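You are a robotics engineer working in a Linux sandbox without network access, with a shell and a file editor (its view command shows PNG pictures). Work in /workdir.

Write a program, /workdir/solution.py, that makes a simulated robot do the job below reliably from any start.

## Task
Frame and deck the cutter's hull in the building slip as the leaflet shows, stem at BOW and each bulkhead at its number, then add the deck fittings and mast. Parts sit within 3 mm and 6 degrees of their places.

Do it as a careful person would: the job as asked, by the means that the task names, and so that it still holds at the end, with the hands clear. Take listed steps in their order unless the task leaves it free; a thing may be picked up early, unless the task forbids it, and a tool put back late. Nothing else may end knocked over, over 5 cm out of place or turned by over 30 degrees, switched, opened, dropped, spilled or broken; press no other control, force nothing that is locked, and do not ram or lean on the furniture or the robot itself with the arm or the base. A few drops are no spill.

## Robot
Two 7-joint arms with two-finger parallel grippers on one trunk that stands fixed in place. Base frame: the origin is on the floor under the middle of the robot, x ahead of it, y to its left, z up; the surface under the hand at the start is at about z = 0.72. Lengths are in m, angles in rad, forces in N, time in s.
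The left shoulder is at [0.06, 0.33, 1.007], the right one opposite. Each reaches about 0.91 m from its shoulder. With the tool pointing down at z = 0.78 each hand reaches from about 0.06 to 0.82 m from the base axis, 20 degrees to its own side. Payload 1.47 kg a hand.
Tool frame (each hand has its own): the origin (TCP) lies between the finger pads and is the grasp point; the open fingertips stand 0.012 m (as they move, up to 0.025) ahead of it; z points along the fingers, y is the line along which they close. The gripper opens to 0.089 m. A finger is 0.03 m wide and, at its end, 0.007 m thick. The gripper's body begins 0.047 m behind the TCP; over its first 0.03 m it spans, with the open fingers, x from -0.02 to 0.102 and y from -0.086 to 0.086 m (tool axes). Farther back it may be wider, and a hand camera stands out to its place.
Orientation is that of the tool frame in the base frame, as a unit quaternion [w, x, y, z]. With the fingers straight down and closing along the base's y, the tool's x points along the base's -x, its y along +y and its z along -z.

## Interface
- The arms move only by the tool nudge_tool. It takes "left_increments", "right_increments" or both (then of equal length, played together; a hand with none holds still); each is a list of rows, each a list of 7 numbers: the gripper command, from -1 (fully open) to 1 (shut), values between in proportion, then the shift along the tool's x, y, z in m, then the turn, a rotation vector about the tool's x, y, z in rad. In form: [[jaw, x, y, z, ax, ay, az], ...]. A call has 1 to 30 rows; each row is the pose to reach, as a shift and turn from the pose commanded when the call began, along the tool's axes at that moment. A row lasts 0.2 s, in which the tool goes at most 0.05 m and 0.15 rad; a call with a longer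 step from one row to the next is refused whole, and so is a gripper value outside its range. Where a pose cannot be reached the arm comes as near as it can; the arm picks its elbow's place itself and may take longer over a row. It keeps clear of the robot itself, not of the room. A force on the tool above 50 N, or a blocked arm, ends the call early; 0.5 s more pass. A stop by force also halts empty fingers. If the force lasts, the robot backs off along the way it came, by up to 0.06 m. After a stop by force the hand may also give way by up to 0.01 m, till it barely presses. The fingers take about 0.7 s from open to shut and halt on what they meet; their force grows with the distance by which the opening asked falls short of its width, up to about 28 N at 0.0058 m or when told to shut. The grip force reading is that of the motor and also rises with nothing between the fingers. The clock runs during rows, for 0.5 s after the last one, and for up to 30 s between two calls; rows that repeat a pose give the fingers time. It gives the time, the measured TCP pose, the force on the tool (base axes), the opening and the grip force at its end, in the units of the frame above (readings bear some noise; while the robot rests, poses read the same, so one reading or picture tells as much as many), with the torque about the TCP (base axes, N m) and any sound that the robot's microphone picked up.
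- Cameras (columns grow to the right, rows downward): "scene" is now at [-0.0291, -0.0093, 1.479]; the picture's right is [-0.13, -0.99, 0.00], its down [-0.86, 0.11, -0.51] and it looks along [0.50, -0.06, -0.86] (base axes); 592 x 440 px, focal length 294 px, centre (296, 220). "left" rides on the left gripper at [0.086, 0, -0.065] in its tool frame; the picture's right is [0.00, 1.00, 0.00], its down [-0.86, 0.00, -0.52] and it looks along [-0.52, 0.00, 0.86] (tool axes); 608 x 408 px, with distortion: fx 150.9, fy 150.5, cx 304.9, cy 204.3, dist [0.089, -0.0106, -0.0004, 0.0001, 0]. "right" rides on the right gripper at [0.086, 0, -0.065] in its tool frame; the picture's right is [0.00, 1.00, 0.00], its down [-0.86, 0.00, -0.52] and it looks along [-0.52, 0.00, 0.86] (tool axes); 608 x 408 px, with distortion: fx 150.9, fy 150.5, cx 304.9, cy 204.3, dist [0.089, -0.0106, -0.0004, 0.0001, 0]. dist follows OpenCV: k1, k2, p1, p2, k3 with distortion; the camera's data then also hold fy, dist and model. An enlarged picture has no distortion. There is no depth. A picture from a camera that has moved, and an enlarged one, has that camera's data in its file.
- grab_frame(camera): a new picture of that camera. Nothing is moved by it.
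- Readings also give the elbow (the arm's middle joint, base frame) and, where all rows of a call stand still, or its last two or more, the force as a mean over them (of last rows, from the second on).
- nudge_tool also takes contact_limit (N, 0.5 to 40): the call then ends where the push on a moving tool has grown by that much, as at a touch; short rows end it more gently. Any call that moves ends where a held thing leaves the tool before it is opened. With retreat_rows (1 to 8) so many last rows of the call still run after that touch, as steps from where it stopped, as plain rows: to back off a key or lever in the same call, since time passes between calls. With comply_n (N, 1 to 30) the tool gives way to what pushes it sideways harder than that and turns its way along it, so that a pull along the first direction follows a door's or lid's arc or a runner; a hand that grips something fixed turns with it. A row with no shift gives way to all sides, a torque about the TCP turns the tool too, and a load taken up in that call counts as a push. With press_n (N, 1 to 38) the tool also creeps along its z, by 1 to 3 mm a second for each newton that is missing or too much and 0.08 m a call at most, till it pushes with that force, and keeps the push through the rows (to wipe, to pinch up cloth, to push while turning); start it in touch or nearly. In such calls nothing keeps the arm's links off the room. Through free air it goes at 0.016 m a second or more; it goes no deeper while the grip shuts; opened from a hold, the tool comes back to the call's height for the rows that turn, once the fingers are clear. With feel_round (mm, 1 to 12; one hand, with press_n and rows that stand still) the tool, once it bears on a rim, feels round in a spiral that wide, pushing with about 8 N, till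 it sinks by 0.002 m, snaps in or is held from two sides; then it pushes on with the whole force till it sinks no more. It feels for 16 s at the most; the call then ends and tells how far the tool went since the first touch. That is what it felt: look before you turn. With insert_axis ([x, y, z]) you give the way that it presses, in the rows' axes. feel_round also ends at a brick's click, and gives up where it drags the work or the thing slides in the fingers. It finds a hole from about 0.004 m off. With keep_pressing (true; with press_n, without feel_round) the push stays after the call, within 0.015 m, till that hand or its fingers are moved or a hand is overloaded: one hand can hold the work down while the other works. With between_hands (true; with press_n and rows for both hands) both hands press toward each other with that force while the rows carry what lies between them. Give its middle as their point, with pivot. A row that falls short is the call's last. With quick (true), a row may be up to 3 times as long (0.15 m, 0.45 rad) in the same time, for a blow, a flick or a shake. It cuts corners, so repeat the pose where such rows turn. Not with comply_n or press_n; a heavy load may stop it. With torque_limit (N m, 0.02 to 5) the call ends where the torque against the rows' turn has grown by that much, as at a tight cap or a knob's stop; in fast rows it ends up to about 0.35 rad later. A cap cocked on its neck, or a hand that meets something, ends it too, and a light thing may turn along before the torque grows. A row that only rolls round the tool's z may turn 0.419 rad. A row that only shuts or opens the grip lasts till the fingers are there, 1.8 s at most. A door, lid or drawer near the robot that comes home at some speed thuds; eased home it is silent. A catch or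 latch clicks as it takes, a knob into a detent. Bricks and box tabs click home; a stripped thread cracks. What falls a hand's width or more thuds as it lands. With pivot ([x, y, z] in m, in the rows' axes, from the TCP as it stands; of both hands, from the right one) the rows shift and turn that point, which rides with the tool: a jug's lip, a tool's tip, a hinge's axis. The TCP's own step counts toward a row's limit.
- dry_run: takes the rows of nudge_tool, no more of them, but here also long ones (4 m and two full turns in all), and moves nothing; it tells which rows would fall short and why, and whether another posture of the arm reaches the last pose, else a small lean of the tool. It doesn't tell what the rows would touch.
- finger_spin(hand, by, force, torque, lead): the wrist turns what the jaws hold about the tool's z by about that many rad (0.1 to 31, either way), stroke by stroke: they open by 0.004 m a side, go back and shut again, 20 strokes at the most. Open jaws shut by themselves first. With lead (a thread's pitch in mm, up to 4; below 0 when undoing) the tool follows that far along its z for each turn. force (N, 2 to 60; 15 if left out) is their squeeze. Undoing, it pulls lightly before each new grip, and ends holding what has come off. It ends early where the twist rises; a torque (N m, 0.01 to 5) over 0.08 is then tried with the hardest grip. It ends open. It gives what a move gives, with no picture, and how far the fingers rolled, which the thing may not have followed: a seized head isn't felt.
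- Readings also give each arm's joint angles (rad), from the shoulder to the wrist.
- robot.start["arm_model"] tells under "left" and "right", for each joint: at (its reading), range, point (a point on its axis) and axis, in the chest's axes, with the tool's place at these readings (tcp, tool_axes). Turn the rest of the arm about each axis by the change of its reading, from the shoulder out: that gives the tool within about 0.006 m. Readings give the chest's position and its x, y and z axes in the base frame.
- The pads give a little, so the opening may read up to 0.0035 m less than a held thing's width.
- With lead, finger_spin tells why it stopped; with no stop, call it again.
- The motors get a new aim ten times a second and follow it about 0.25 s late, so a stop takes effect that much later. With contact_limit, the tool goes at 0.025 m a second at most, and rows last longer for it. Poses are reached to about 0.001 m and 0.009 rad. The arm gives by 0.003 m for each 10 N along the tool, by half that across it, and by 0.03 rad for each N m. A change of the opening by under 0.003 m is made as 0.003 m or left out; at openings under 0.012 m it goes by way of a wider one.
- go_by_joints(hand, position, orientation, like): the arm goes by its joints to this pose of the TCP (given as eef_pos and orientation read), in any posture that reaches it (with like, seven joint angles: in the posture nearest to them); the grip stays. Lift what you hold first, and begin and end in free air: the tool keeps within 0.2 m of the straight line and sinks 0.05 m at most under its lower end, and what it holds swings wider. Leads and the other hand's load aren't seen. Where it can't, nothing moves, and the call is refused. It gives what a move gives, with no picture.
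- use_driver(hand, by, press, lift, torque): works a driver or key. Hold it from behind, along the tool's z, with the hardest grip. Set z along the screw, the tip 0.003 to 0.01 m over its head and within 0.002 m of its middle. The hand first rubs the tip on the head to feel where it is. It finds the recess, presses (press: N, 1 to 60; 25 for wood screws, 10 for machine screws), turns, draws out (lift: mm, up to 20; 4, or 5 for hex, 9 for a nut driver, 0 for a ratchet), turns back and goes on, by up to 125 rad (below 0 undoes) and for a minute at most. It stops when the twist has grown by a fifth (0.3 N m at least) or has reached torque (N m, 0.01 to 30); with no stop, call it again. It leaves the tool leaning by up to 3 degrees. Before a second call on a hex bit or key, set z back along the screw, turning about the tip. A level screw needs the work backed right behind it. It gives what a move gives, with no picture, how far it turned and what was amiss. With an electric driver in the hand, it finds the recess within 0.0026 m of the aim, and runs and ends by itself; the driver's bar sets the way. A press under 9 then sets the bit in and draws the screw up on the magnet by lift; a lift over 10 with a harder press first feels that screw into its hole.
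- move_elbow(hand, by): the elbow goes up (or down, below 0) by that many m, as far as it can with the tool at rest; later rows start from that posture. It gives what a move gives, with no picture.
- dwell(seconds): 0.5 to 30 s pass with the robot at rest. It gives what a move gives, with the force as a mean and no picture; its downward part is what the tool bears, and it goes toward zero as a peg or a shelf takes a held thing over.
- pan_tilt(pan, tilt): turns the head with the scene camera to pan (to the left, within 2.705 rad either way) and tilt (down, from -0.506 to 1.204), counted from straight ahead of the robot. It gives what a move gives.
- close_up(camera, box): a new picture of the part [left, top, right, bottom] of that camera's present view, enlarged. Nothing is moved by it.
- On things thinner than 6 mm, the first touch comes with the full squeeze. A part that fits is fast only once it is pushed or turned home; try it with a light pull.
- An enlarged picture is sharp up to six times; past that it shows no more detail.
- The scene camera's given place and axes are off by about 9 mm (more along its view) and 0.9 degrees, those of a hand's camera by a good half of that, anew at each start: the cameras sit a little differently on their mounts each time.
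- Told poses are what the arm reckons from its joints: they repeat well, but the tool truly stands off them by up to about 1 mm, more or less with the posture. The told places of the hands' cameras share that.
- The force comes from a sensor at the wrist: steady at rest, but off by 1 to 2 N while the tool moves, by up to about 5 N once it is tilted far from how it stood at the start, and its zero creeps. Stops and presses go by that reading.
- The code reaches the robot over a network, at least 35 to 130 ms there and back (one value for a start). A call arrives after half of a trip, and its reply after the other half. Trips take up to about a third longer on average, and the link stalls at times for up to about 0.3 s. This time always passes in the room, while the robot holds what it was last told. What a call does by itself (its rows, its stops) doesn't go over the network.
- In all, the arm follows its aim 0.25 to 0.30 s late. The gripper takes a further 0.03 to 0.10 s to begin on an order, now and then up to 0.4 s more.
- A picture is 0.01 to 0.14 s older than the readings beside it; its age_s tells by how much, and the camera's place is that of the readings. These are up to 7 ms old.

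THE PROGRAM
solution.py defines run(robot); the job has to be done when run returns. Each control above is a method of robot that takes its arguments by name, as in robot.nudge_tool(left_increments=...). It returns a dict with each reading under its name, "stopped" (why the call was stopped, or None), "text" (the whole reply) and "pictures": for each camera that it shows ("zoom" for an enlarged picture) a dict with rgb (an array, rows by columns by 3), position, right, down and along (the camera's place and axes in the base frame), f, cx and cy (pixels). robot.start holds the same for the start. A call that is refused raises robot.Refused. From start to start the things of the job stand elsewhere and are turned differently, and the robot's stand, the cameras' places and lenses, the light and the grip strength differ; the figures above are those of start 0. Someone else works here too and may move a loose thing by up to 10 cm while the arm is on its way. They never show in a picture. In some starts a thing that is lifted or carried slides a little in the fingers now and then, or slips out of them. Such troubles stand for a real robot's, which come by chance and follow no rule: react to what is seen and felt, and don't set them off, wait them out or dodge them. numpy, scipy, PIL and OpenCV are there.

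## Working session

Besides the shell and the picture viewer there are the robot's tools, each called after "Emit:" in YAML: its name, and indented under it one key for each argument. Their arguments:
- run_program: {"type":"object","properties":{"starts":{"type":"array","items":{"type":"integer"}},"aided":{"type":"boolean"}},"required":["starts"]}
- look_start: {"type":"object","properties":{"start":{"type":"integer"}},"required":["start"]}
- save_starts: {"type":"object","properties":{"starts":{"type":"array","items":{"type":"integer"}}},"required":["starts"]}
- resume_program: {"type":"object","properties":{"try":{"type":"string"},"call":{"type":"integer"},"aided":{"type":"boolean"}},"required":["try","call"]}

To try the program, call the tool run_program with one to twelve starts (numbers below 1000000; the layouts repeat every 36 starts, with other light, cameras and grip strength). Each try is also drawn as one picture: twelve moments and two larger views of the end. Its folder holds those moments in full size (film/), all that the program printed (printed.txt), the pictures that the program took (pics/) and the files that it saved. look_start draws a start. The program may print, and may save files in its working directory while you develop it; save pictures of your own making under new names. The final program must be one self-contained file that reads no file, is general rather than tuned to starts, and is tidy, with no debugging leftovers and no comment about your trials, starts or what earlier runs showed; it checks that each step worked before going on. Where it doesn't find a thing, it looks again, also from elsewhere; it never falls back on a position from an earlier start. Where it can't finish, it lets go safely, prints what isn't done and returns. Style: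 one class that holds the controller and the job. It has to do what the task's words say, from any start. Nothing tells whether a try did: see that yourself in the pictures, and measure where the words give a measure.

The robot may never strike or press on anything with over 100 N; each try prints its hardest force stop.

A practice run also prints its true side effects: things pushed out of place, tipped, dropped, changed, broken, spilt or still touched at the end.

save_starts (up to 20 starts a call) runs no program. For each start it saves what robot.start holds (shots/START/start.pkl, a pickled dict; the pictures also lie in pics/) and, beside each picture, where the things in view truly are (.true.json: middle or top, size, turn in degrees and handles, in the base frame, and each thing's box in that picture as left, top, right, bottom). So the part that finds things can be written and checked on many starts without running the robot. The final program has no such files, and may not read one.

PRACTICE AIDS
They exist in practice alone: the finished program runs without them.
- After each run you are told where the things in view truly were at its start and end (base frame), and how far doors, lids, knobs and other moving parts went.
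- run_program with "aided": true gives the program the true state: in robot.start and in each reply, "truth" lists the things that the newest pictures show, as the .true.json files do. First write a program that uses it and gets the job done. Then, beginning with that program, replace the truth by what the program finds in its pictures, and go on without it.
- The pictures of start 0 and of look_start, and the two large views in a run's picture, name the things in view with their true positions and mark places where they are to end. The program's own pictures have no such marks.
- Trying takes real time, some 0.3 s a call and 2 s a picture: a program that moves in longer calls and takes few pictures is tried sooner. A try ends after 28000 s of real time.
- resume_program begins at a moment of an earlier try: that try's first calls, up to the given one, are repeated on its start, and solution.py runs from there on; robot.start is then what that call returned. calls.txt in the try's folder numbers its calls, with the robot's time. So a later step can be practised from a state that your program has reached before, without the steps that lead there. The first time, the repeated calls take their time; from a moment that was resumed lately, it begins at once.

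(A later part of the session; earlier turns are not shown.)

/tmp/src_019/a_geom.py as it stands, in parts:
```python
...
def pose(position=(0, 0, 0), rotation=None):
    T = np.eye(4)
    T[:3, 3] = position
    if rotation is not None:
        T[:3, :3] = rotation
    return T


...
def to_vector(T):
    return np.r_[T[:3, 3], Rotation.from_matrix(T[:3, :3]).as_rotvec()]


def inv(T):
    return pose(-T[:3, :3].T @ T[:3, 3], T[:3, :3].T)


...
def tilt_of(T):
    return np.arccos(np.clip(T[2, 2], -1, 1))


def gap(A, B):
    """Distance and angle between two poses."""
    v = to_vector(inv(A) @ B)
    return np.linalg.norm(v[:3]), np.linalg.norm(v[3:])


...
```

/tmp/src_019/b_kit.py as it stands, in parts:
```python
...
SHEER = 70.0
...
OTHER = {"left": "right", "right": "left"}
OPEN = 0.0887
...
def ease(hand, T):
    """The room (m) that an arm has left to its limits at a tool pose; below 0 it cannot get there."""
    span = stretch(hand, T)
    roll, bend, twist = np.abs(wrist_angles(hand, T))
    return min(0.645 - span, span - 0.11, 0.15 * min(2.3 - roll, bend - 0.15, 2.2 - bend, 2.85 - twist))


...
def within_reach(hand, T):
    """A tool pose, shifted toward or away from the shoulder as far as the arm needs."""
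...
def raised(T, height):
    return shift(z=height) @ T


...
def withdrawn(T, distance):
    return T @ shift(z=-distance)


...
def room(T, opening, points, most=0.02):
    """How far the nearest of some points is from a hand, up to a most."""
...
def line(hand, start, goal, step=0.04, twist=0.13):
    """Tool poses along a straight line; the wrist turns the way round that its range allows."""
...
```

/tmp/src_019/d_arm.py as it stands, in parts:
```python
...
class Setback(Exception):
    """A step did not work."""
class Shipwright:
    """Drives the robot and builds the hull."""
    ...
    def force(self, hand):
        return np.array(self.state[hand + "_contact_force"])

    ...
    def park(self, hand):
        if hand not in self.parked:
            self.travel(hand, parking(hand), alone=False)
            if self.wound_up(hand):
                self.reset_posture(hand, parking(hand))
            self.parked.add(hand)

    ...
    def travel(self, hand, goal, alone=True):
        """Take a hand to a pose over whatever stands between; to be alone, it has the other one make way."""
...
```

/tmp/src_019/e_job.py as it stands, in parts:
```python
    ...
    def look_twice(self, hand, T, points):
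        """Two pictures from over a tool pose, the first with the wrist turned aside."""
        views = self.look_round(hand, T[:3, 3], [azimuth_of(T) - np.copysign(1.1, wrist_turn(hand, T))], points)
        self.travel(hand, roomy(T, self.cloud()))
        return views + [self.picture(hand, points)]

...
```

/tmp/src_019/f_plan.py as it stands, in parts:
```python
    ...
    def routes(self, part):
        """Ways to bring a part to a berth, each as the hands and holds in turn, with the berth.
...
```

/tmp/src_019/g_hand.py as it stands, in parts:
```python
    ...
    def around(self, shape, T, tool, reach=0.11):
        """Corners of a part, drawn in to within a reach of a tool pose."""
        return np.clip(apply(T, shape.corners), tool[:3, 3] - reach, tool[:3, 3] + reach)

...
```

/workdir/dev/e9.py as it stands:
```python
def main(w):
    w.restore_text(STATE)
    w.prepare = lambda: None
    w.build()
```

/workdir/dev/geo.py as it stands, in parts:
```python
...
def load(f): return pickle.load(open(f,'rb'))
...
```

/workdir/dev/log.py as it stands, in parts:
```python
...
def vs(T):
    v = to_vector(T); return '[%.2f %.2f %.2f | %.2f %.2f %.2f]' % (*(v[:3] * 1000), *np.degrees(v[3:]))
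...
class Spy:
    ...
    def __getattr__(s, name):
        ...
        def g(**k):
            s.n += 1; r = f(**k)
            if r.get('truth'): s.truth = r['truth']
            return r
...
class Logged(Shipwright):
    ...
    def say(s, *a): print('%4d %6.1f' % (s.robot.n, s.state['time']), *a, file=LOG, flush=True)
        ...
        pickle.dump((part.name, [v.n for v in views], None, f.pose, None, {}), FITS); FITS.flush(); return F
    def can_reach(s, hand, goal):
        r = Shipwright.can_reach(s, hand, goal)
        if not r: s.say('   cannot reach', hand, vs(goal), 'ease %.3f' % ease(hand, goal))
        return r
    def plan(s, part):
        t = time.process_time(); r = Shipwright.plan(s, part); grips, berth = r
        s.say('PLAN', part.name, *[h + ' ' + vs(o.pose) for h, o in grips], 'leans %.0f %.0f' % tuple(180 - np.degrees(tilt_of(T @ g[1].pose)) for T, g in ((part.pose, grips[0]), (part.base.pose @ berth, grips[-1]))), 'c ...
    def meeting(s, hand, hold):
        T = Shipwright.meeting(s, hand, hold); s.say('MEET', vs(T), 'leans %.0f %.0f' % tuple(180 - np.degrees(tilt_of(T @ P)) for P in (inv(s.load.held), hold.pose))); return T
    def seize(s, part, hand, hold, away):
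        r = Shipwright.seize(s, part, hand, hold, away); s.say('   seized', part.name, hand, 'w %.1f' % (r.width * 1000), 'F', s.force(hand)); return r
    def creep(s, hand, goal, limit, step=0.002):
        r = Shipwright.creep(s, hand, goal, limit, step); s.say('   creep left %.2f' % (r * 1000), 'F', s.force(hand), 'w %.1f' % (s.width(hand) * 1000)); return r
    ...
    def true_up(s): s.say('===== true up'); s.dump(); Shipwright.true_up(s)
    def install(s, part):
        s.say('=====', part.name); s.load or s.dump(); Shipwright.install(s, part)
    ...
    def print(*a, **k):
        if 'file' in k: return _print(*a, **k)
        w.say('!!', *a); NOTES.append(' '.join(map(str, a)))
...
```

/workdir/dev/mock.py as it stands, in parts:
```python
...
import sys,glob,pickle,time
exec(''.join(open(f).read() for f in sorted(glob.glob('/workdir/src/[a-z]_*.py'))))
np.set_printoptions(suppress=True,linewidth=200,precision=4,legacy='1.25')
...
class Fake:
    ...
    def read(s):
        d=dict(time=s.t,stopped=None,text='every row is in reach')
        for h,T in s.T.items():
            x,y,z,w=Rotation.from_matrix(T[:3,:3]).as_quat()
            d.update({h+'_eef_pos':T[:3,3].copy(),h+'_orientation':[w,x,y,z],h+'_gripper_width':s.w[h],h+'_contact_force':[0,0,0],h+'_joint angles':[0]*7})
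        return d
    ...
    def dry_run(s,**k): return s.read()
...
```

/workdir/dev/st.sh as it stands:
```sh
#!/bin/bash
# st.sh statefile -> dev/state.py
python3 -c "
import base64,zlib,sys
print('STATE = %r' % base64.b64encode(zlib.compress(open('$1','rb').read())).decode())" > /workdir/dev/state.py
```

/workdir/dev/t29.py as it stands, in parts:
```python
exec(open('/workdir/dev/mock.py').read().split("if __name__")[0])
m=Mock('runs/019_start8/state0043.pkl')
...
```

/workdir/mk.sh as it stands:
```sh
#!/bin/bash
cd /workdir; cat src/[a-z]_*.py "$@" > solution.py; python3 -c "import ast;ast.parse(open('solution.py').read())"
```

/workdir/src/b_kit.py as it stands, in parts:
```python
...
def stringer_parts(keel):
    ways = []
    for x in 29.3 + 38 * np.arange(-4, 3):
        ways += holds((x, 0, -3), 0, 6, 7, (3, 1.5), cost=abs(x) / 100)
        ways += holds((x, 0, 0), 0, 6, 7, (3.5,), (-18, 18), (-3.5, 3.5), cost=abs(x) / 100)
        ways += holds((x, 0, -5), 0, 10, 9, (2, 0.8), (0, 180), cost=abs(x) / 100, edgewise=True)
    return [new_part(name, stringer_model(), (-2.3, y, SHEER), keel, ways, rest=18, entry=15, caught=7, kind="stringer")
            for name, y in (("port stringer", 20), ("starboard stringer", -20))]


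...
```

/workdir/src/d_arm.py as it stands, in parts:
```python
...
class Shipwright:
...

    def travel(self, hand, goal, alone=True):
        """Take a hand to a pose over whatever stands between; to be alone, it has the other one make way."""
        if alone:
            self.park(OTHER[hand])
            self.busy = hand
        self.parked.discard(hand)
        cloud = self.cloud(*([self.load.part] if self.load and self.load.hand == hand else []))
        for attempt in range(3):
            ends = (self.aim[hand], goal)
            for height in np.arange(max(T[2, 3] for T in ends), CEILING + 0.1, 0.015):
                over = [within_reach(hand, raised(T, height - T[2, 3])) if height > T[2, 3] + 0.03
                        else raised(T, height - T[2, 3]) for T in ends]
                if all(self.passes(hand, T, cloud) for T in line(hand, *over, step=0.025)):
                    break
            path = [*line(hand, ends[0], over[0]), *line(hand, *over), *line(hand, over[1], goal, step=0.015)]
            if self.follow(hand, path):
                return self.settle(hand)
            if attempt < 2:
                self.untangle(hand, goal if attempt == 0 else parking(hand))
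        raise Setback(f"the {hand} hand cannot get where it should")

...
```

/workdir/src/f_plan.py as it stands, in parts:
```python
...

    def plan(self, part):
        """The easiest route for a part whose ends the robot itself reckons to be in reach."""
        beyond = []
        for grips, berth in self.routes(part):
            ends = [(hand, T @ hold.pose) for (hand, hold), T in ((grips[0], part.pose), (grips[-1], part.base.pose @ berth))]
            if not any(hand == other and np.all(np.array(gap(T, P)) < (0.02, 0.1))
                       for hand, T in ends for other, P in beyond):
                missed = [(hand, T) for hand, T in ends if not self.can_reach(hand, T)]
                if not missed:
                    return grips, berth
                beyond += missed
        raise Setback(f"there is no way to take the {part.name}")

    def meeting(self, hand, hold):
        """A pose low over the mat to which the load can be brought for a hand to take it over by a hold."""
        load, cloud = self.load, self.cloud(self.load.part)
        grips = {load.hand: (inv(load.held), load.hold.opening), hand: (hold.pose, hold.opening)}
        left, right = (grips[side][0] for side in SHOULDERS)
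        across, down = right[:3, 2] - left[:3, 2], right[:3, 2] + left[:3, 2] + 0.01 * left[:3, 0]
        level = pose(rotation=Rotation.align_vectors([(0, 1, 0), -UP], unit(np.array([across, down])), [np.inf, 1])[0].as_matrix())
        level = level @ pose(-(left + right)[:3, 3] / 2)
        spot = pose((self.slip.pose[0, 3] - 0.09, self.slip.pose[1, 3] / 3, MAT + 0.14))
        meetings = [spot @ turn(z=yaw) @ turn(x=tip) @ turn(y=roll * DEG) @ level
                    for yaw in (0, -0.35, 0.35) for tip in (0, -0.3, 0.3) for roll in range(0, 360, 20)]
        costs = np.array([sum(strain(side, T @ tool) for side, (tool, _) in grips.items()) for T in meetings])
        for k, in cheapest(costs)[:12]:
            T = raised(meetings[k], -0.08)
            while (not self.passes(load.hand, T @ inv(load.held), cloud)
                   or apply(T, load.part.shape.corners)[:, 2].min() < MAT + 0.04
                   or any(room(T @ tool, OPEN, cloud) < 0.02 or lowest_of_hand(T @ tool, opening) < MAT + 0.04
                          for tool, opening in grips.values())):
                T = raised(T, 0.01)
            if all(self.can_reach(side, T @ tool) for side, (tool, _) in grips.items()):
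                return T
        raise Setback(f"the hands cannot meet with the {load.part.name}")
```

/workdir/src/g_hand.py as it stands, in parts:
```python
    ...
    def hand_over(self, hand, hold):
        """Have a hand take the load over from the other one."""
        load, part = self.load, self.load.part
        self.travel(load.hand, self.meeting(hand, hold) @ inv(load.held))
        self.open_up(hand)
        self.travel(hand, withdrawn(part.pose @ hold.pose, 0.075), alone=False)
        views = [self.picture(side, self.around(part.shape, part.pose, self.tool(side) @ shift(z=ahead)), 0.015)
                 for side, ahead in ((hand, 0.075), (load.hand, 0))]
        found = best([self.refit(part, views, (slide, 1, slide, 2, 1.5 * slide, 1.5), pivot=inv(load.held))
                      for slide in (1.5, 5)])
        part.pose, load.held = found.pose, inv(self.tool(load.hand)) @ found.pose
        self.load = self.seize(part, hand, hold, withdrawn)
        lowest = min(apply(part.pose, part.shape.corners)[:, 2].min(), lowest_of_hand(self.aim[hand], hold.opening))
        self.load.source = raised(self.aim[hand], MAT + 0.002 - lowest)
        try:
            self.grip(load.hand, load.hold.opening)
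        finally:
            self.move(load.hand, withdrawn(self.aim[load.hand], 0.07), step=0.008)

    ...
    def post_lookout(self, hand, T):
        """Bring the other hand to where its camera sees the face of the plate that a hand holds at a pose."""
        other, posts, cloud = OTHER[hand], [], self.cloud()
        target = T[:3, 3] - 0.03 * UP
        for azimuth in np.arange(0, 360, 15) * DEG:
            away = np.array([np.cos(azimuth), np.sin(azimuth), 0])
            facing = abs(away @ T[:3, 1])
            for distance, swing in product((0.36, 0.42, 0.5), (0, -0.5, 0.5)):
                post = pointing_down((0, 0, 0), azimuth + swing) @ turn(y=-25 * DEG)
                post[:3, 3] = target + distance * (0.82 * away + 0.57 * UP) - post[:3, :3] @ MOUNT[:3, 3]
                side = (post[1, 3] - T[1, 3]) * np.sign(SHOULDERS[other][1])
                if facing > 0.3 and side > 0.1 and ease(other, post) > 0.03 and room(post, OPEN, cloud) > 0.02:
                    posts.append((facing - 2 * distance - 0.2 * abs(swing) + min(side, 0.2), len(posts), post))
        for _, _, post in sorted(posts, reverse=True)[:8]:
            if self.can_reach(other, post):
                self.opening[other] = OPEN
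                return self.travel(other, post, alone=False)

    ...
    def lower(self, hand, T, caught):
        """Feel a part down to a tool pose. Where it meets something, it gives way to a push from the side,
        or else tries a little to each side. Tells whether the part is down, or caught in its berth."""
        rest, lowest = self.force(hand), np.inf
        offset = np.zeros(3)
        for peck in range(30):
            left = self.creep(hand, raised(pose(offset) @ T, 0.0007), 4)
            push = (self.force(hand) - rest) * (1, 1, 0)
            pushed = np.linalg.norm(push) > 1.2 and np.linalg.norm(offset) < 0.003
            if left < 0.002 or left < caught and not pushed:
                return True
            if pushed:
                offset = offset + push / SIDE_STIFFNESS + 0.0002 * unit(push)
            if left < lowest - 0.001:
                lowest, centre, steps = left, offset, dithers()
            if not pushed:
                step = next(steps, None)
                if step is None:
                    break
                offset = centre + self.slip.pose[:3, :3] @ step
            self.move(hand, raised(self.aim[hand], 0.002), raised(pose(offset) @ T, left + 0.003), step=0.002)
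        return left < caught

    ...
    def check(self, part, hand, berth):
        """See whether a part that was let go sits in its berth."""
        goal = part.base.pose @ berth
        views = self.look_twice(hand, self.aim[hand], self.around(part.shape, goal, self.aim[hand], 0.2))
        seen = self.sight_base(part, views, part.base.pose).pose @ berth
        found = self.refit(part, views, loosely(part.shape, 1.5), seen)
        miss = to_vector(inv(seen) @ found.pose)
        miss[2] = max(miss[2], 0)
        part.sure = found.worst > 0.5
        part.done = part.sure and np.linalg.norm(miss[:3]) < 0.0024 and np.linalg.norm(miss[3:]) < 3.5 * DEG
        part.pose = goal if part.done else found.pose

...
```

View /workdir/pics/m0.png

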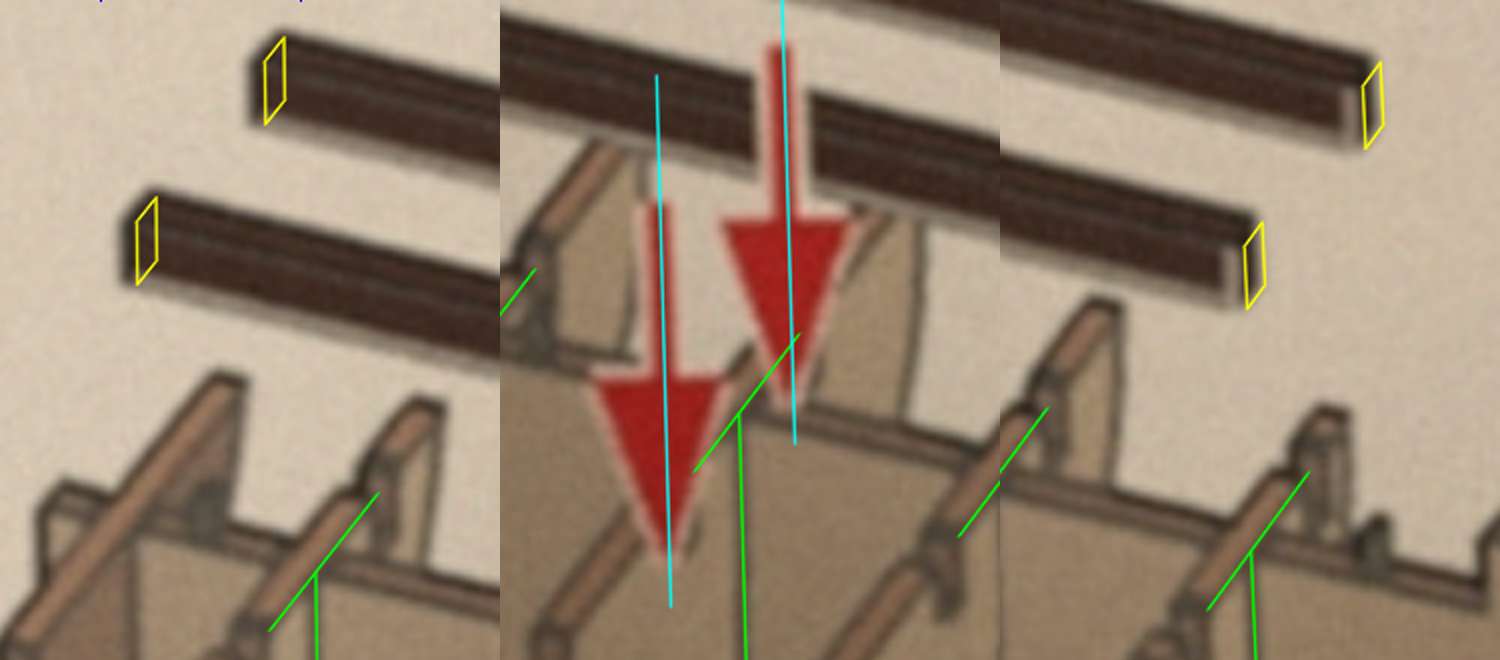

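```bash
cd /workdir && cat > dev/sub.py <<'EOF'
def sub(f,a,b):
    s=open(f).read(); assert s.count(a)==1,(f,a,s.count(a)); open(f,'w').write(s.replace(a,b))
def cut(f,a,b,new):
    s=open(f).read(); assert s.count(a)==1,(f,a,s.count(a)); i=s.index(a); j=s.index(b,i+1) if b else len(s); open(f,'w').write(s[:i]+new+s[j:])
A,B,V,C,D,E,F,G=['/workdir/src/'+n+'.py' for n in 'a_geom b_kit c_vision c_with_scan d_arm e_job f_plan g_hand'.split()]; L='/workdir/dev/log.py'
EOF
python3 - <<'EOF'
exec(open('/workdir/dev/sub.py').read())
sub(B,"for x in 29.3 + 38 * np.arange(-4, 3):","for x in 19.5 + 38 * np.arange(-4, 4):")
sub(B,"(-2.3, y, SHEER)","(7.5, y, SHEER)")
sub(G,"room(post, OPEN, cloud) > 0.02:","room(post, OPEN, cloud) > 0.018:")
cut(D,"    def can_reach(","    def travel(",'''    def can_reach(self, hand, *goals):
        """Whether the robot itself reckons that a hand gets down to a pose, and on to some more."""
        path = [*line(hand, self.aim[hand], within_reach(hand, raised(goals[0], 0.1)), 0.1, 0.4),
                raised(goals[0], 0.04), *goals]
        rows = [[0.0, *map(float, to_vector(inv(self.aim[hand]) @ T))] for T in path]
        return "every row is in reach" in self.robot.dry_run(**{hand + "_increments": rows})["text"]

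    def clear_for(self, hand):
        """Have the other hand make way for one."""
        self.park(OTHER[hand])
        self.busy = hand

''')
sub(D,'''            self.park(OTHER[hand])
            self.busy = hand
        self.parked.discard''','''            self.clear_for(hand)
        self.parked.discard''')
cut(F,"    def plan(self","    def meeting(",'''    def plan(self, part):
        """The easiest route for a part whose ends the robot itself reckons to be in reach."""
        beyond = []
        for grips, berth in self.routes(part):
            (taker, first), (putter, last) = grips[0], grips[-1]
            ends = [(putter, part.base.pose @ berth @ last.pose), (taker, part.pose @ first.pose)]
            if not any(hand == other and np.all(np.array(gap(T, P)) < (0.02, 0.1))
                       for hand, T in ends for other, P in beyond):
                for hand, T in ends:
                    self.clear_for(hand)
                    if not self.can_reach(hand, T):
                        beyond.append((hand, T))
                        break
                else:
                    return grips, berth
        raise Setback(f"there is no way to take the {part.name}")

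''')
sub(F,'''    def meeting(self, hand, hold):
        """A pose low over the mat to which the load can be brought for a hand to take it over by a hold."""
''','''    def meet(self, hand, hold):
        """Bring the load to a pose low over the mat at which a hand can take it over by a hold."""
        self.clear_for(self.load.hand)
''')
sub(F,'''            if all(self.can_reach(side, T @ tool) for side, (tool, _) in grips.items()):
                return T
''','''            if self.can_reach(load.hand, T @ inv(load.held)):
                self.travel(load.hand, T @ inv(load.held))
                if self.can_reach(hand, withdrawn(T @ hold.pose, 0.075), T @ hold.pose):
                    return
''')
sub(G,"self.travel(load.hand, self.meeting(hand, hold) @ inv(load.held))","self.meet(hand, hold)")
sub(G,"""        views = self.look_twice(hand, self.aim[hand], self.around(part.shape, goal, self.aim[hand], 0.2))
""","""        over = raised(self.aim[hand], 0.2 * np.ptp(part.shape.corners[:, 0]))
        views = self.look_twice(hand, over, self.around(part.shape, goal, self.aim[hand], 0.2))
""")
sub(G,'''        rest, lowest = self.force(hand), np.inf
        offset = np.zeros(3)
        for peck in range(30):
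            left = self.creep(hand, raised(pose(offset) @ T, 0.0007), 4)
''','''        rest, lowest = self.force(hand), np.inf
        offset = np.zeros(3)
        for _ in range(30):
            left = self.creep(hand, raised(pose(offset) @ T, 0.0007), 4)
''')
sub(G,"if left < 0.002 or left < caught and not pushed:","if left < 0.002 or lowest - 0.001 < left < caught and not pushed:")
sub(G,"""            if not pushed:
                step = next""","""            if not pushed and left > caught:
                step = next""")
cut(L,"    def can_reach(","    def plan(",'''    def can_reach(s, hand, *goals):
        r = Shipwright.can_reach(s, hand, *goals)
        if not r: s.say('   cannot reach', hand, vs(goals[-1]), 'ease %.3f' % ease(hand, goals[-1]), s.robot.last['text'][:260].replace('\\n', ' '))
        return r
''')
sub(L,"            s.n += 1; r = f(**k)","            s.n += 1; r = s.last = f(**k)")
cut(L,"    def meeting(","    def seize(",'''    def meet(s, hand, hold):
        Shipwright.meet(s, hand, hold); T = s.load.part.pose; s.say('MEET', vs(T), 'leans %.0f %.0f' % tuple(180 - np.degrees(tilt_of(T @ P)) for P in (inv(s.load.held), hold.pose)))
''')
cut('/workdir/dev/mock.py',"    def meeting(","    def install(",'''    def meet(s, hand, hold):
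        Shipwright.meet(s, hand, hold); T = s.load.part.pose; print('  MEET', vs(T), 'leans %.0f %.0f' % tuple(180 - np.degrees(tilt_of(T @ P)) for P in (inv(s.load.held), hold.pose)))
''')
EOF
./mk.sh && python3 dev/lint.py; OMP_NUM_THREADS=1 python3 dev/mock.py runs/015_start8/state0657.pkl | cut -c1-150
```

```text
unused globals []
unused methods []
unknown self attrs []
long lines [843, 1489, 1557, 1585]
unused local calibrate {'miss'}
{'keel': 42, 'bulkhead 1': 156, 'bulkhead 2': 148, 'bulkhead 3': 144, 'bulkhead 4': 144, 'bulkhead 5': 144, 'bulkhead 6': 144, 'bulkhead 7': 144, 'bul
== transom tilt 1
  PLAN left [-0 -26 5 | 127 127 0] leans 1 0 cpu 0.6
     tight put/release left env 1.9
== port stringer tilt 1
  PLAN left [20 0 19 | 180 0 0] leans 1 0 cpu 2.1
     tight put/lower left env 0.9
     tight put/release left env 0.9
== starboard stringer tilt 1
  PLAN left [-136 0 21 | 178 0 28] leans 18 18 cpu 3.0
== aft deck tilt 1
  PLAN right [30 -33 20 | 0 180 0] leans 1 0 cpu 0.2
     tight put/lower right env 1.7
== fore deck tilt 1
  PLAN right [-68 38 20 | 180 0 0] leans 1 0 cpu 0.1
     tight put/lower right env 1.6
== windlass tilt 0
  PLAN right [0 0 27 | 180 0 0] leans 0 0 cpu 2.8
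== grating tilt 0
  PLAN right [0 0 26 | 180 0 0] leans 0 0 cpu 3.6
== skylight tilt 21
  PLAN right [6 0 33 | 178 -0 -23] leans 9 15 cpu 3.1
== companion tilt 0
  PLAN right [0 0 31 | 180 0 0] leans 0 0 cpu 5.6
== mast tilt 0
  PLAN right [-0 0 163 | 166 69 0] leans 0 0 cpu 2.1
265 528.0999999999981
```

```bash
cd /workdir && dev/st.sh runs/015_start8/state0657.pkl && ./mk.sh dev/log.py dev/state.py dev/e9.py
```

```text
(no output)
```

Emit:
resume_program:
  try: "015_start8"
  call: 657
  aided: true

```text
start 8: the program ran to its end; ended at 1976 s after 562 calls; force stops 0; side effects: none; picture: runs/021_start8/film.png
truly, at the start (base frame, m): false keel middle [0.598, -0.155, 0.77], turned -90.0 degrees; bulkhead middle [0.438, 0.195, 0.756], turned 0.0 degrees; bulkhead middle [0.574, 0.195, 0.756], turned 0.0 degrees; bulkhead middle [0.336, 0.195, 0.756], turned 0.0 degrees; bulkhead middle [0.506, 0.195, 0.756], turned 0.0 degrees; bulkhead middle [0.608, 0.195, 0.756], turned 0.0 degrees; bulkhead middle [0.404, 0.195, 0.756], turned 0.0 degrees; bulkhead middle [0.54, 0.195, 0.756], turned 0.0 degrees; bulkhead middle [0.37, 0.195, 0.756], turned 0.0 degrees; bulkhead middle [0.472, 0.195, 0.756], turned 0.0 degrees; transom middle [0.565, 0.093, 0.756], turned -90.0 degrees; deck stringer middle [0.408, -0.082, 0.742], turned -90.0 degrees; deck stringer middle [0.37, -0.082, 0.742], turned -90.0 degrees; aft deck middle [0.357, -0.353, 0.743], turned -90.0 degrees; fore deck middle [0.512, -0.512, 0.743], turned 0.0 degrees; skylight middle [0.278, 0.132, 0.736], turned -22.0 degrees
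truly, at the end (base frame, m): false keel middle [0.5, -0.154, 0.786], turned -90.0 degrees; bulkhead middle [0.5, -0.301, 0.788], turned -90.0 degrees; bulkhead middle [0.5, -0.263, 0.788], turned -90.0 degrees; bulkhead middle [0.5, -0.225, 0.788], turned -90.0 degrees; bulkhead middle [0.5, -0.187, 0.788], turned -90.0 degrees; bulkhead middle [0.5, -0.149, 0.788], turned -90.0 degrees; bulkhead middle [0.5, -0.111, 0.788], turned -88.0 degrees; bulkhead middle [0.5, -0.073, 0.788], turned -91.0 degrees; bulkhead middle [0.5, -0.035, 0.788], turned -88.0 degrees; bulkhead middle [0.5, 0.003, 0.788], turned -90.0 degrees; transom middle [0.5, 0.029, 0.788], turned -90.0 degrees; deck stringer middle [0.48, -0.149, 0.81], turned -90.0 degrees; deck stringer middle [0.52, -0.149, 0.81], turned -90.0 degrees; aft deck middle [0.5, -0.04, 0.817], turned -90.0 degrees; fore deck middle [0.5, -0.223, 0.817], turned -90.0 degrees; skylight middle [0.499, -0.022, 0.826], turned 90.0 degrees
Setback: the grating slipped from the fingers. The hull is framed, decked and fitted out.
done 20 calls 562 time 1976.0 cpu 120
```

```bash
cd /workdir; grep -v "   fit" runs/021_start8/log.txt | cut -c1-170 | sed 's/stopped in row//; s/the force on the tool changed by as much as//' | tail -n +3; sed -n '/===== mast/,$p' runs/021_start8/log.txt | grep fit | cut -c1-170
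```

```text
  10 1060.9 PLAN transom left [-0.00 -26.00 4.63 | 127.28 127.28 0.00] leans 1 0 cpu 0.7
  20 1080.0    creep left 0.49 F [ 0.3 -0.1 -0.1] w 16.3
  21 1081.2    seized transom left w 5.3 F [ 0.1 -2.3  0. ]
  22 1084.2    creep left 0.57 F [ 0.4 -0.5 -0.3] w 5.3
  40 1107.1    STOP left  20 (left hand):   F [-0.1 -0.3 -0.3] w 0.0053
  40 1107.1    creep left 31.95 F [-0.1 -0.3 -0.3] w 5.3
  42 1110.0    STOP left  7 (left hand):  w F [ 0.3 -0.1  0. ] w 0.0053
  42 1110.0    creep left 26.65 F [ 0.3 -0.1  0. ] w 5.3
  44 1114.7    creep left 0.53 F [ 0.  -0.4  1. ] w 5.3
  58 1138.2 CHECK transom True [0.00 0.00 0.00 | 0.00 0.00 0.00]
  58 1138.2 ===== port stringer
  60 1138.2 PLAN port stringer left [19.50 0.00 18.69 | 180.00 0.00 0.00] leans 1 0 cpu 1.6
  69 1154.7    creep left 0.16 F [ 0.4 -0.3  0.3] w 13.1
  70 1155.9    seized port stringer left w 6.0 F [ 0.3 -0.4  0.2]
  71 1157.9    creep left 0.14 F [ 0.3 -0.3 -0.3] w 6.0
  87 1180.8    creep left 0.50 F [ 0.6 -0.5  0.6] w 6.0
 100 1203.3 CHECK port stringer True [0.00 0.00 0.00 | 0.00 0.00 0.00]
 100 1203.3 ===== starboard stringer
 102 1203.3 PLAN starboard stringer left [-135.72 0.00 21.23 | 177.78 0.00 28.16] leans 18 18 cpu 1.9
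 114 1226.0    creep left 0.47 F [ 0.5 -0.4  0.2] w 13.6
 115 1227.2    seized starboard stringer left w 6.0 F [ 0.3 -0.2  0. ]
 116 1229.2    creep left 0.23 F [ 0.3 -0.2 -0.3] w 6.0
 133 1254.8    creep left 0.52 F [ 0.4 -0.4  0. ] w 6.0
 144 1275.0 CHECK starboard stringer True [0.00 0.00 0.00 | 0.00 0.00 0.00]
 144 1275.0 ===== aft deck
 149 1281.8 PLAN aft deck right [29.65 -32.90 20.43 | 0.00 180.00 0.00] leans 1 0 cpu 0.1
 159 1298.9    creep left 0.78 F [-0.8  0.3  0. ] w 40.5
 160 1300.2    seized aft deck right w 33.6 F [-1.1  0.6  0.7]
 161 1302.2    creep left 0.48 F [-0.7  0.7 -0.3] w 33.1
 178 1327.2    creep left 0.59 F [-0.7  0.9  0.4] w 33.1
 188 1345.9 CHECK aft deck True [0.00 0.00 0.00 | 0.00 0.00 0.00]
 188 1345.9 ===== fore deck
 190 1345.9 PLAN fore deck right [-68.25 38.10 20.07 | 180.00 0.00 0.00] leans 1 0 cpu 0.1
 203 1368.5    creep left 0.58 F [-0.9  0.6  0.1] w 45.5
 204 1369.7    seized fore deck right w 37.5 F [-0.9  0.7  0.2]
 205 1371.7    creep left 0.09 F [-1.1  0.4 -0.7] w 37.5
 221 1398.8    STOP right  8 (right hand):   F [-0.9  0.5 -0.1] w 0.0375
 221 1398.8    creep left 8.58 F [-0.9  0.5 -0.1] w 37.5
 223 1401.5    STOP right  4 (right hand):   F [-1.2  0.4  0.3] w 0.0375
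 223 1401.5    creep left 8.65 F [-1.2  0.4  0.3] w 37.5
 225 1404.0    STOP right  4 (right hand):   F [-1.1  0.4 -0.1] w 0.0375
 225 1404.0    creep left 8.57 F [-1.1  0.4 -0.1] w 37.5
 227 1406.6    STOP right  5 (right hand):   F [-1.5  0.5 -0.1] w 0.0375
 227 1406.6    creep left 8.57 F [-1.5  0.5 -0.1] w 37.5
 229 1409.1    STOP right  4 (right hand):   F [-1.3  0.6 -0.2] w 0.0375
 229 1409.1    creep left 8.45 F [-1.3  0.6 -0.2] w 37.5
 231 1412.0    STOP right  5 (right hand):   F [-0.8  0.7  0.1] w 0.0375
 231 1412.0    creep left 7.86 F [-0.8  0.7  0.1] w 37.5
 233 1414.8    STOP right  4 (right hand):   F [-1.   1.1  0.3] w 0.0375
 233 1414.8    creep left 8.56 F [-1.   1.1  0.3] w 37.5
 235 1417.7    STOP right  4 (right hand):   F [-0.9  0.7 -0.4] w 0.0375
 235 1417.7    creep left 8.40 F [-0.9  0.7 -0.4] w 37.5
 237 1420.3    STOP right  5 (right hand):   F [-0.9  0.2 -0.3] w 0.0375
 237 1420.3    creep left 8.08 F [-0.9  0.2 -0.3] w 37.5
 239 1422.9    STOP right  4 (right hand):   F [-0.9  0.7  0.2] w 0.0375
 239 1422.9    creep left 8.48 F [-0.9  0.7  0.2] w 37.5
 241 1425.7    STOP right  4 (right hand):   F [-1.   0.3  0. ] w 0.0375
 241 1425.7    creep left 8.38 F [-1.   0.3  0. ] w 37.5
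 243 1428.8    STOP right  5 (right hand):   F [-0.9  0.5  0.3] w 0.0375
 243 1428.8    creep left 5.27 F [-0.9  0.5  0.3] w 37.5
 245 1431.1    STOP right  3 (right hand):   F [-0.9  0.6  0. ] w 0.0375
 245 1431.1    creep left 6.58 F [-0.9  0.6  0. ] w 37.5
 247 1433.5    STOP right  4 (right hand):   F [-1.   0.8  0. ] w 0.0375
 247 1433.5    creep left 8.21 F [-1.   0.8  0. ] w 37.5
 249 1436.8    creep left 0.99 F [-0.6  0.7  0.4] w 37.5
 263 1460.0 CHECK fore deck True [0.00 0.00 0.00 | 0.00 0.00 0.00]
 263 1460.0 ===== windlass
 264 1460.0    cannot reach right [499.66 -273.40 847.48 | 127.08 127.28 0.27] ease 0.145 right hand would fall short: row 9, 10, 11 (row 9: joint 7 at its end (1 is at t
 265 1460.0    cannot reach right [499.65 -268.70 849.86 | 119.13 119.26 -15.43] ease 0.149 right hand would fall short: row 9, 10, 11 (row 9: joint 2, 7 at its end (1 is
 266 1460.0    cannot reach right [499.66 -278.10 849.85 | -119.22 -119.47 -15.95] ease 0.147 right hand would fall short: row 9, 10, 11 (row 9: joint 7 at its end (1 is 
 268 1460.0 PLAN windlass right [-3.80 0.00 28.73 | 178.46 -0.00 -23.49] leans 15 15 cpu 3.7
 277 1483.0    creep left 0.78 F [-1.3  0.7 -0.5] w 60.0
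 278 1484.4    seized windlass right w 46.0 F [-1.3  0.8 -0.6]
 279 1486.2    creep left 0.57 F [-1.2  0.6 -0.5] w 46.0
 296 1509.1    STOP right  8 (right hand):   F [-1.   0.4 -0.3] w 0.046
 296 1509.1    creep left 4.91 F [-1.   0.4 -0.3] w 46.0
 298 1511.8    STOP right  4 (right hand):   F [-1.3  0.7  0. ] w 0.046
 298 1511.8    creep left 5.12 F [-1.3  0.7  0. ] w 46.0
 300 1514.2    STOP right  4 (right hand):   F [-1.4  0.1 -0.1] w 0.046
 300 1514.2    creep left 5.21 F [-1.4  0.1 -0.1] w 46.0
 302 1517.0    STOP right  4 (right hand):   F [-1.1  1.1 -0.3] w 0.046
 302 1517.0    creep left 3.93 F [-1.1  1.1 -0.3] w 46.0
 304 1519.9    STOP right  4 (right hand):   F [-1.5  0.8 -0.3] w 0.046
 304 1519.9    creep left 5.05 F [-1.5  0.8 -0.3] w 46.0
 306 1522.7    STOP right  4 (right hand):   F [-1.2  0.9 -0.2] w 0.046
 306 1522.7    creep left 5.24 F [-1.2  0.9 -0.2] w 46.0
 308 1525.5    STOP right  4 (right hand):   F [-1.3  0.7  0. ] w 0.046
 308 1525.5    creep left 4.92 F [-1.3  0.7  0. ] w 46.0
 310 1528.0    creep left 1.10 F [-1.2 -0.1  2. ] w 46.0
 323 1549.8 CHECK windlass True [0.00 0.00 0.00 | 0.00 0.00 0.00]
 323 1549.8 ===== grating
 325 1549.8 PLAN grating right [0.00 0.00 26.45 | 180.00 0.00 0.00] leans 0 0 cpu 4.8
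 336 1573.6    creep left 0.76 F [-0.9  0.5  0.1] w 58.0
 337 1575.3    seized grating right w 43.9 F [-0.9  0.6  0.1]
 338 1577.4    creep left 0.69 F [-0.6  0.7 -0.6] w 43.9
 339 1579.6    STOP right  7 (right hand): the held thing left the tool; the commanded  F [-1.   0.5 -0.1] w 0.0
 339 1579.6    TEXT ['heard: thud']
 339 1579.6 !! Setback: the grating slipped from the fingers.
 339 1579.6 ===== grating
 348 1594.1 make_out grating v[51, 52, 53] [383.73 -480.61 733.92 | 1.02 -0.00 44.76] tilt 1 sh 0.91/0.91 n 1396 col 0.94 cpu 23
 358 1634.9 make_out grating v[54, 55, 56] [383.78 -480.68 733.93 | 0.12 0.20 44.96] tilt 0 sh 0.93/0.92 n 1442 col 0.85 cpu 19
 358 1634.9 found grating [383.78 -480.68 733.93 | 0.12 0.19 44.96]
 360 1634.9 PLAN grating right [0.00 -0.00 28.64 | 127.28 -127.28 -0.00] leans 0 0 cpu 4.3
 369 1673.7    creep left 0.60 F [-1.   0.8 -0.1] w 63.7
 370 1675.2    seized grating right w 49.9 F [-1.1  0.8 -0.1]
 371 1677.2    creep left 0.44 F [-1.3  0.8 -0.5] w 49.9
 389 1700.4    STOP right  7 (right hand):   F [-1.3  0.7  0.8] w 0.0499
 389 1700.4    creep left 5.32 F [-1.3  0.7  0.8] w 49.9
 391 1702.8    STOP right  4 (right hand):   F [-0.8  0.8  0.6] w 0.0499
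 391 1702.8    creep left 5.47 F [-0.8  0.8  0.6] w 49.9
 393 1705.2    STOP right  4 (right hand):   F [-1.6  0.4  0.4] w 0.0499
 393 1705.2    creep left 5.61 F [-1.6  0.4  0.4] w 49.9
 395 1708.3    STOP right  4 (right hand):   F [-1.   0.5  0.6] w 0.0499
 395 1708.3    creep left 1.73 F [-1.   0.5  0.6] w 49.9
 408 1727.9 CHECK grating True [0.00 0.00 0.00 | 0.00 0.00 0.00]
 408 1727.9 ===== skylight
 410 1727.9 PLAN skylight right [5.83 0.00 32.77 | 178.46 -0.00 -23.49] leans 9 15 cpu 4.8
 424 1755.5    creep left 1.07 F [-1.1  0.9  0.1] w 45.5
 425 1756.9    seized skylight right w 32.0 F [-0.9  0.8  0.4]
 426 1758.9    creep left 0.30 F [-1.1  0.6 -0.3] w 32.0
 440 1781.6    STOP right  8 (right hand):   F [-1.   1.   0.6] w 0.032
 440 1781.6    creep left 1.03 F [-1.   1.   0.6] w 32.0
 454 1804.4 CHECK skylight True [0.00 0.00 0.00 | 0.00 0.00 0.00]
 454 1804.4 ===== companion
 456 1804.4 PLAN companion right [0.00 0.00 30.89 | 180.00 0.00 0.00] leans 0 0 cpu 6.4
 468 1830.0    creep left 0.59 F [-0.9  1.1  0.3] w 54.1
 469 1831.8    seized companion right w 39.6 F [-1.8  0.   3.9]
 470 1833.8    creep left 0.47 F [-1.1  1.1 -0.1] w 39.6
 486 1856.6    creep left 1.37 F [-1.1  0.   3. ] w 39.6
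 499 1878.5 CHECK companion True [0.00 0.00 0.00 | 0.00 0.00 0.00]
 499 1878.5 ===== mast
 501 1878.5 PLAN mast right [-0.00 0.00 162.79 | 166.30 68.88 0.00] leans 0 0 cpu 2.9
 512 1901.1    creep left 0.30 F [-0.4  1.   0.3] w 24.4
 513 1902.3    seized mast right w 8.5 F [-0.4  0.8  0.4]
 514 1904.5    creep left 0.61 F [-0.6  0.8  0. ] w 8.5
 534 1932.4    STOP right  24 (right hand):  F [-0.9  0.4  0.5] w 0.0085
 534 1932.4    creep left 2.61 F [-0.9  0.4  0.5] w 8.5
 536 1935.4    STOP right  3 (right hand):   F [-0.6  0.9  0.3] w 0.0085
 536 1935.4    creep left 2.49 F [-0.6  0.9  0.3] w 8.5
 550 1957.8 CHECK mast True [0.00 0.00 0.00 | 0.00 0.00 0.00]
 550 1957.8 ===== true up
 558 1968.3 !! The hull is framed, decked and fitted out.
 509 1894.9    fit mast v[81, 82] d [-0.70 0.70 -1.01 | 0.30 0.35 0.63] sh 0.78/0.83 n 251 sd 0.09 0.05 0.08 0.02 0.04 2.58
 523 1917.2    fit fore deck v[83] d [-1.15 -0.25 0.22 | -0.37 0.00 0.05] sh 0.90/0.92 n 145 sd 0.08 0.09 0.19 0.20 0.12 0.06
 524 1917.2    fit fore deck v[84] d [-2.01 0.41 0.83 | -0.02 0.07 -0.00] sh 0.97/0.97 n 212 sd 0.32 0.06 0.31 0.19 0.09 0.05
 524 1917.2    fit mast v[83, 84] d [1.42 1.09 2.20 | -0.06 -0.30 -0.03] sh 0.89/0.90 n 176 sd 0.09 0.09 0.12 0.06 0.06 0.99
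 524 1917.2    fit mast v[83, 84] d [1.39 1.08 2.40 | -0.07 -0.26 0.14] sh 0.87/0.86 n 174 sd 0.09 0.09 0.13 0.06 0.06 0.99
 528 1921.4    fit fore deck v[85] d [0.15 0.13 -0.24 | -0.29 -0.00 -0.02] sh 0.90/0.92 n 139 sd 0.08 0.09 0.19 0.21 0.11 0.06
 529 1921.4    fit fore deck v[86] d [-1.85 0.31 0.91 | 0.03 0.12 0.01] sh 0.90/0.92 n 214 sd 0.32 0.06 0.30 0.19 0.09 0.05
 529 1921.4    fit mast v[85, 86] d [0.12 0.18 0.13 | 0.05 -0.06 0.17] sh 0.84/0.88 n 174 sd 0.10 0.09 0.13 0.06 0.06 0.99
 529 1921.4    fit mast v[85, 86] d [0.12 0.18 0.11 | 0.05 -0.06 0.12] sh 0.84/0.86 n 174 sd 0.10 0.09 0.13 0.06 0.06 0.99
 550 1957.8    fit fore deck v[87, 88] d [-0.30 -0.49 -0.41 | -0.42 0.07 -0.02] sh 0.93/0.93 n 224 sd 0.06 0.04 0.14 0.19 0.08 0.04
 550 1957.8    fit mast v[87, 88] d [-0.12 0.16 1.76 | -0.02 -0.19 0.18] sh 0.74/0.78 n 223 sd 0.06 0.10 0.08 0.04 0.03 1.94
 558 1968.3    fit slip v[89, 90] d [0.14 -0.61 -0.72 | 0.20 0.13 -0.04] sh 0.86/0.80 n 396 sd 0.06 0.14 0.53 0.21 0.16 0.05
 558 1968.3    fit fore deck v[89, 90] d [-0.76 0.09 0.81 | 0.14 -0.12 0.01] sh 0.88/0.80 n 295 sd 0.07 0.08 0.28 0.25 0.18 0.06
 558 1968.3 !! The hull is framed, decked and fitted out.
```

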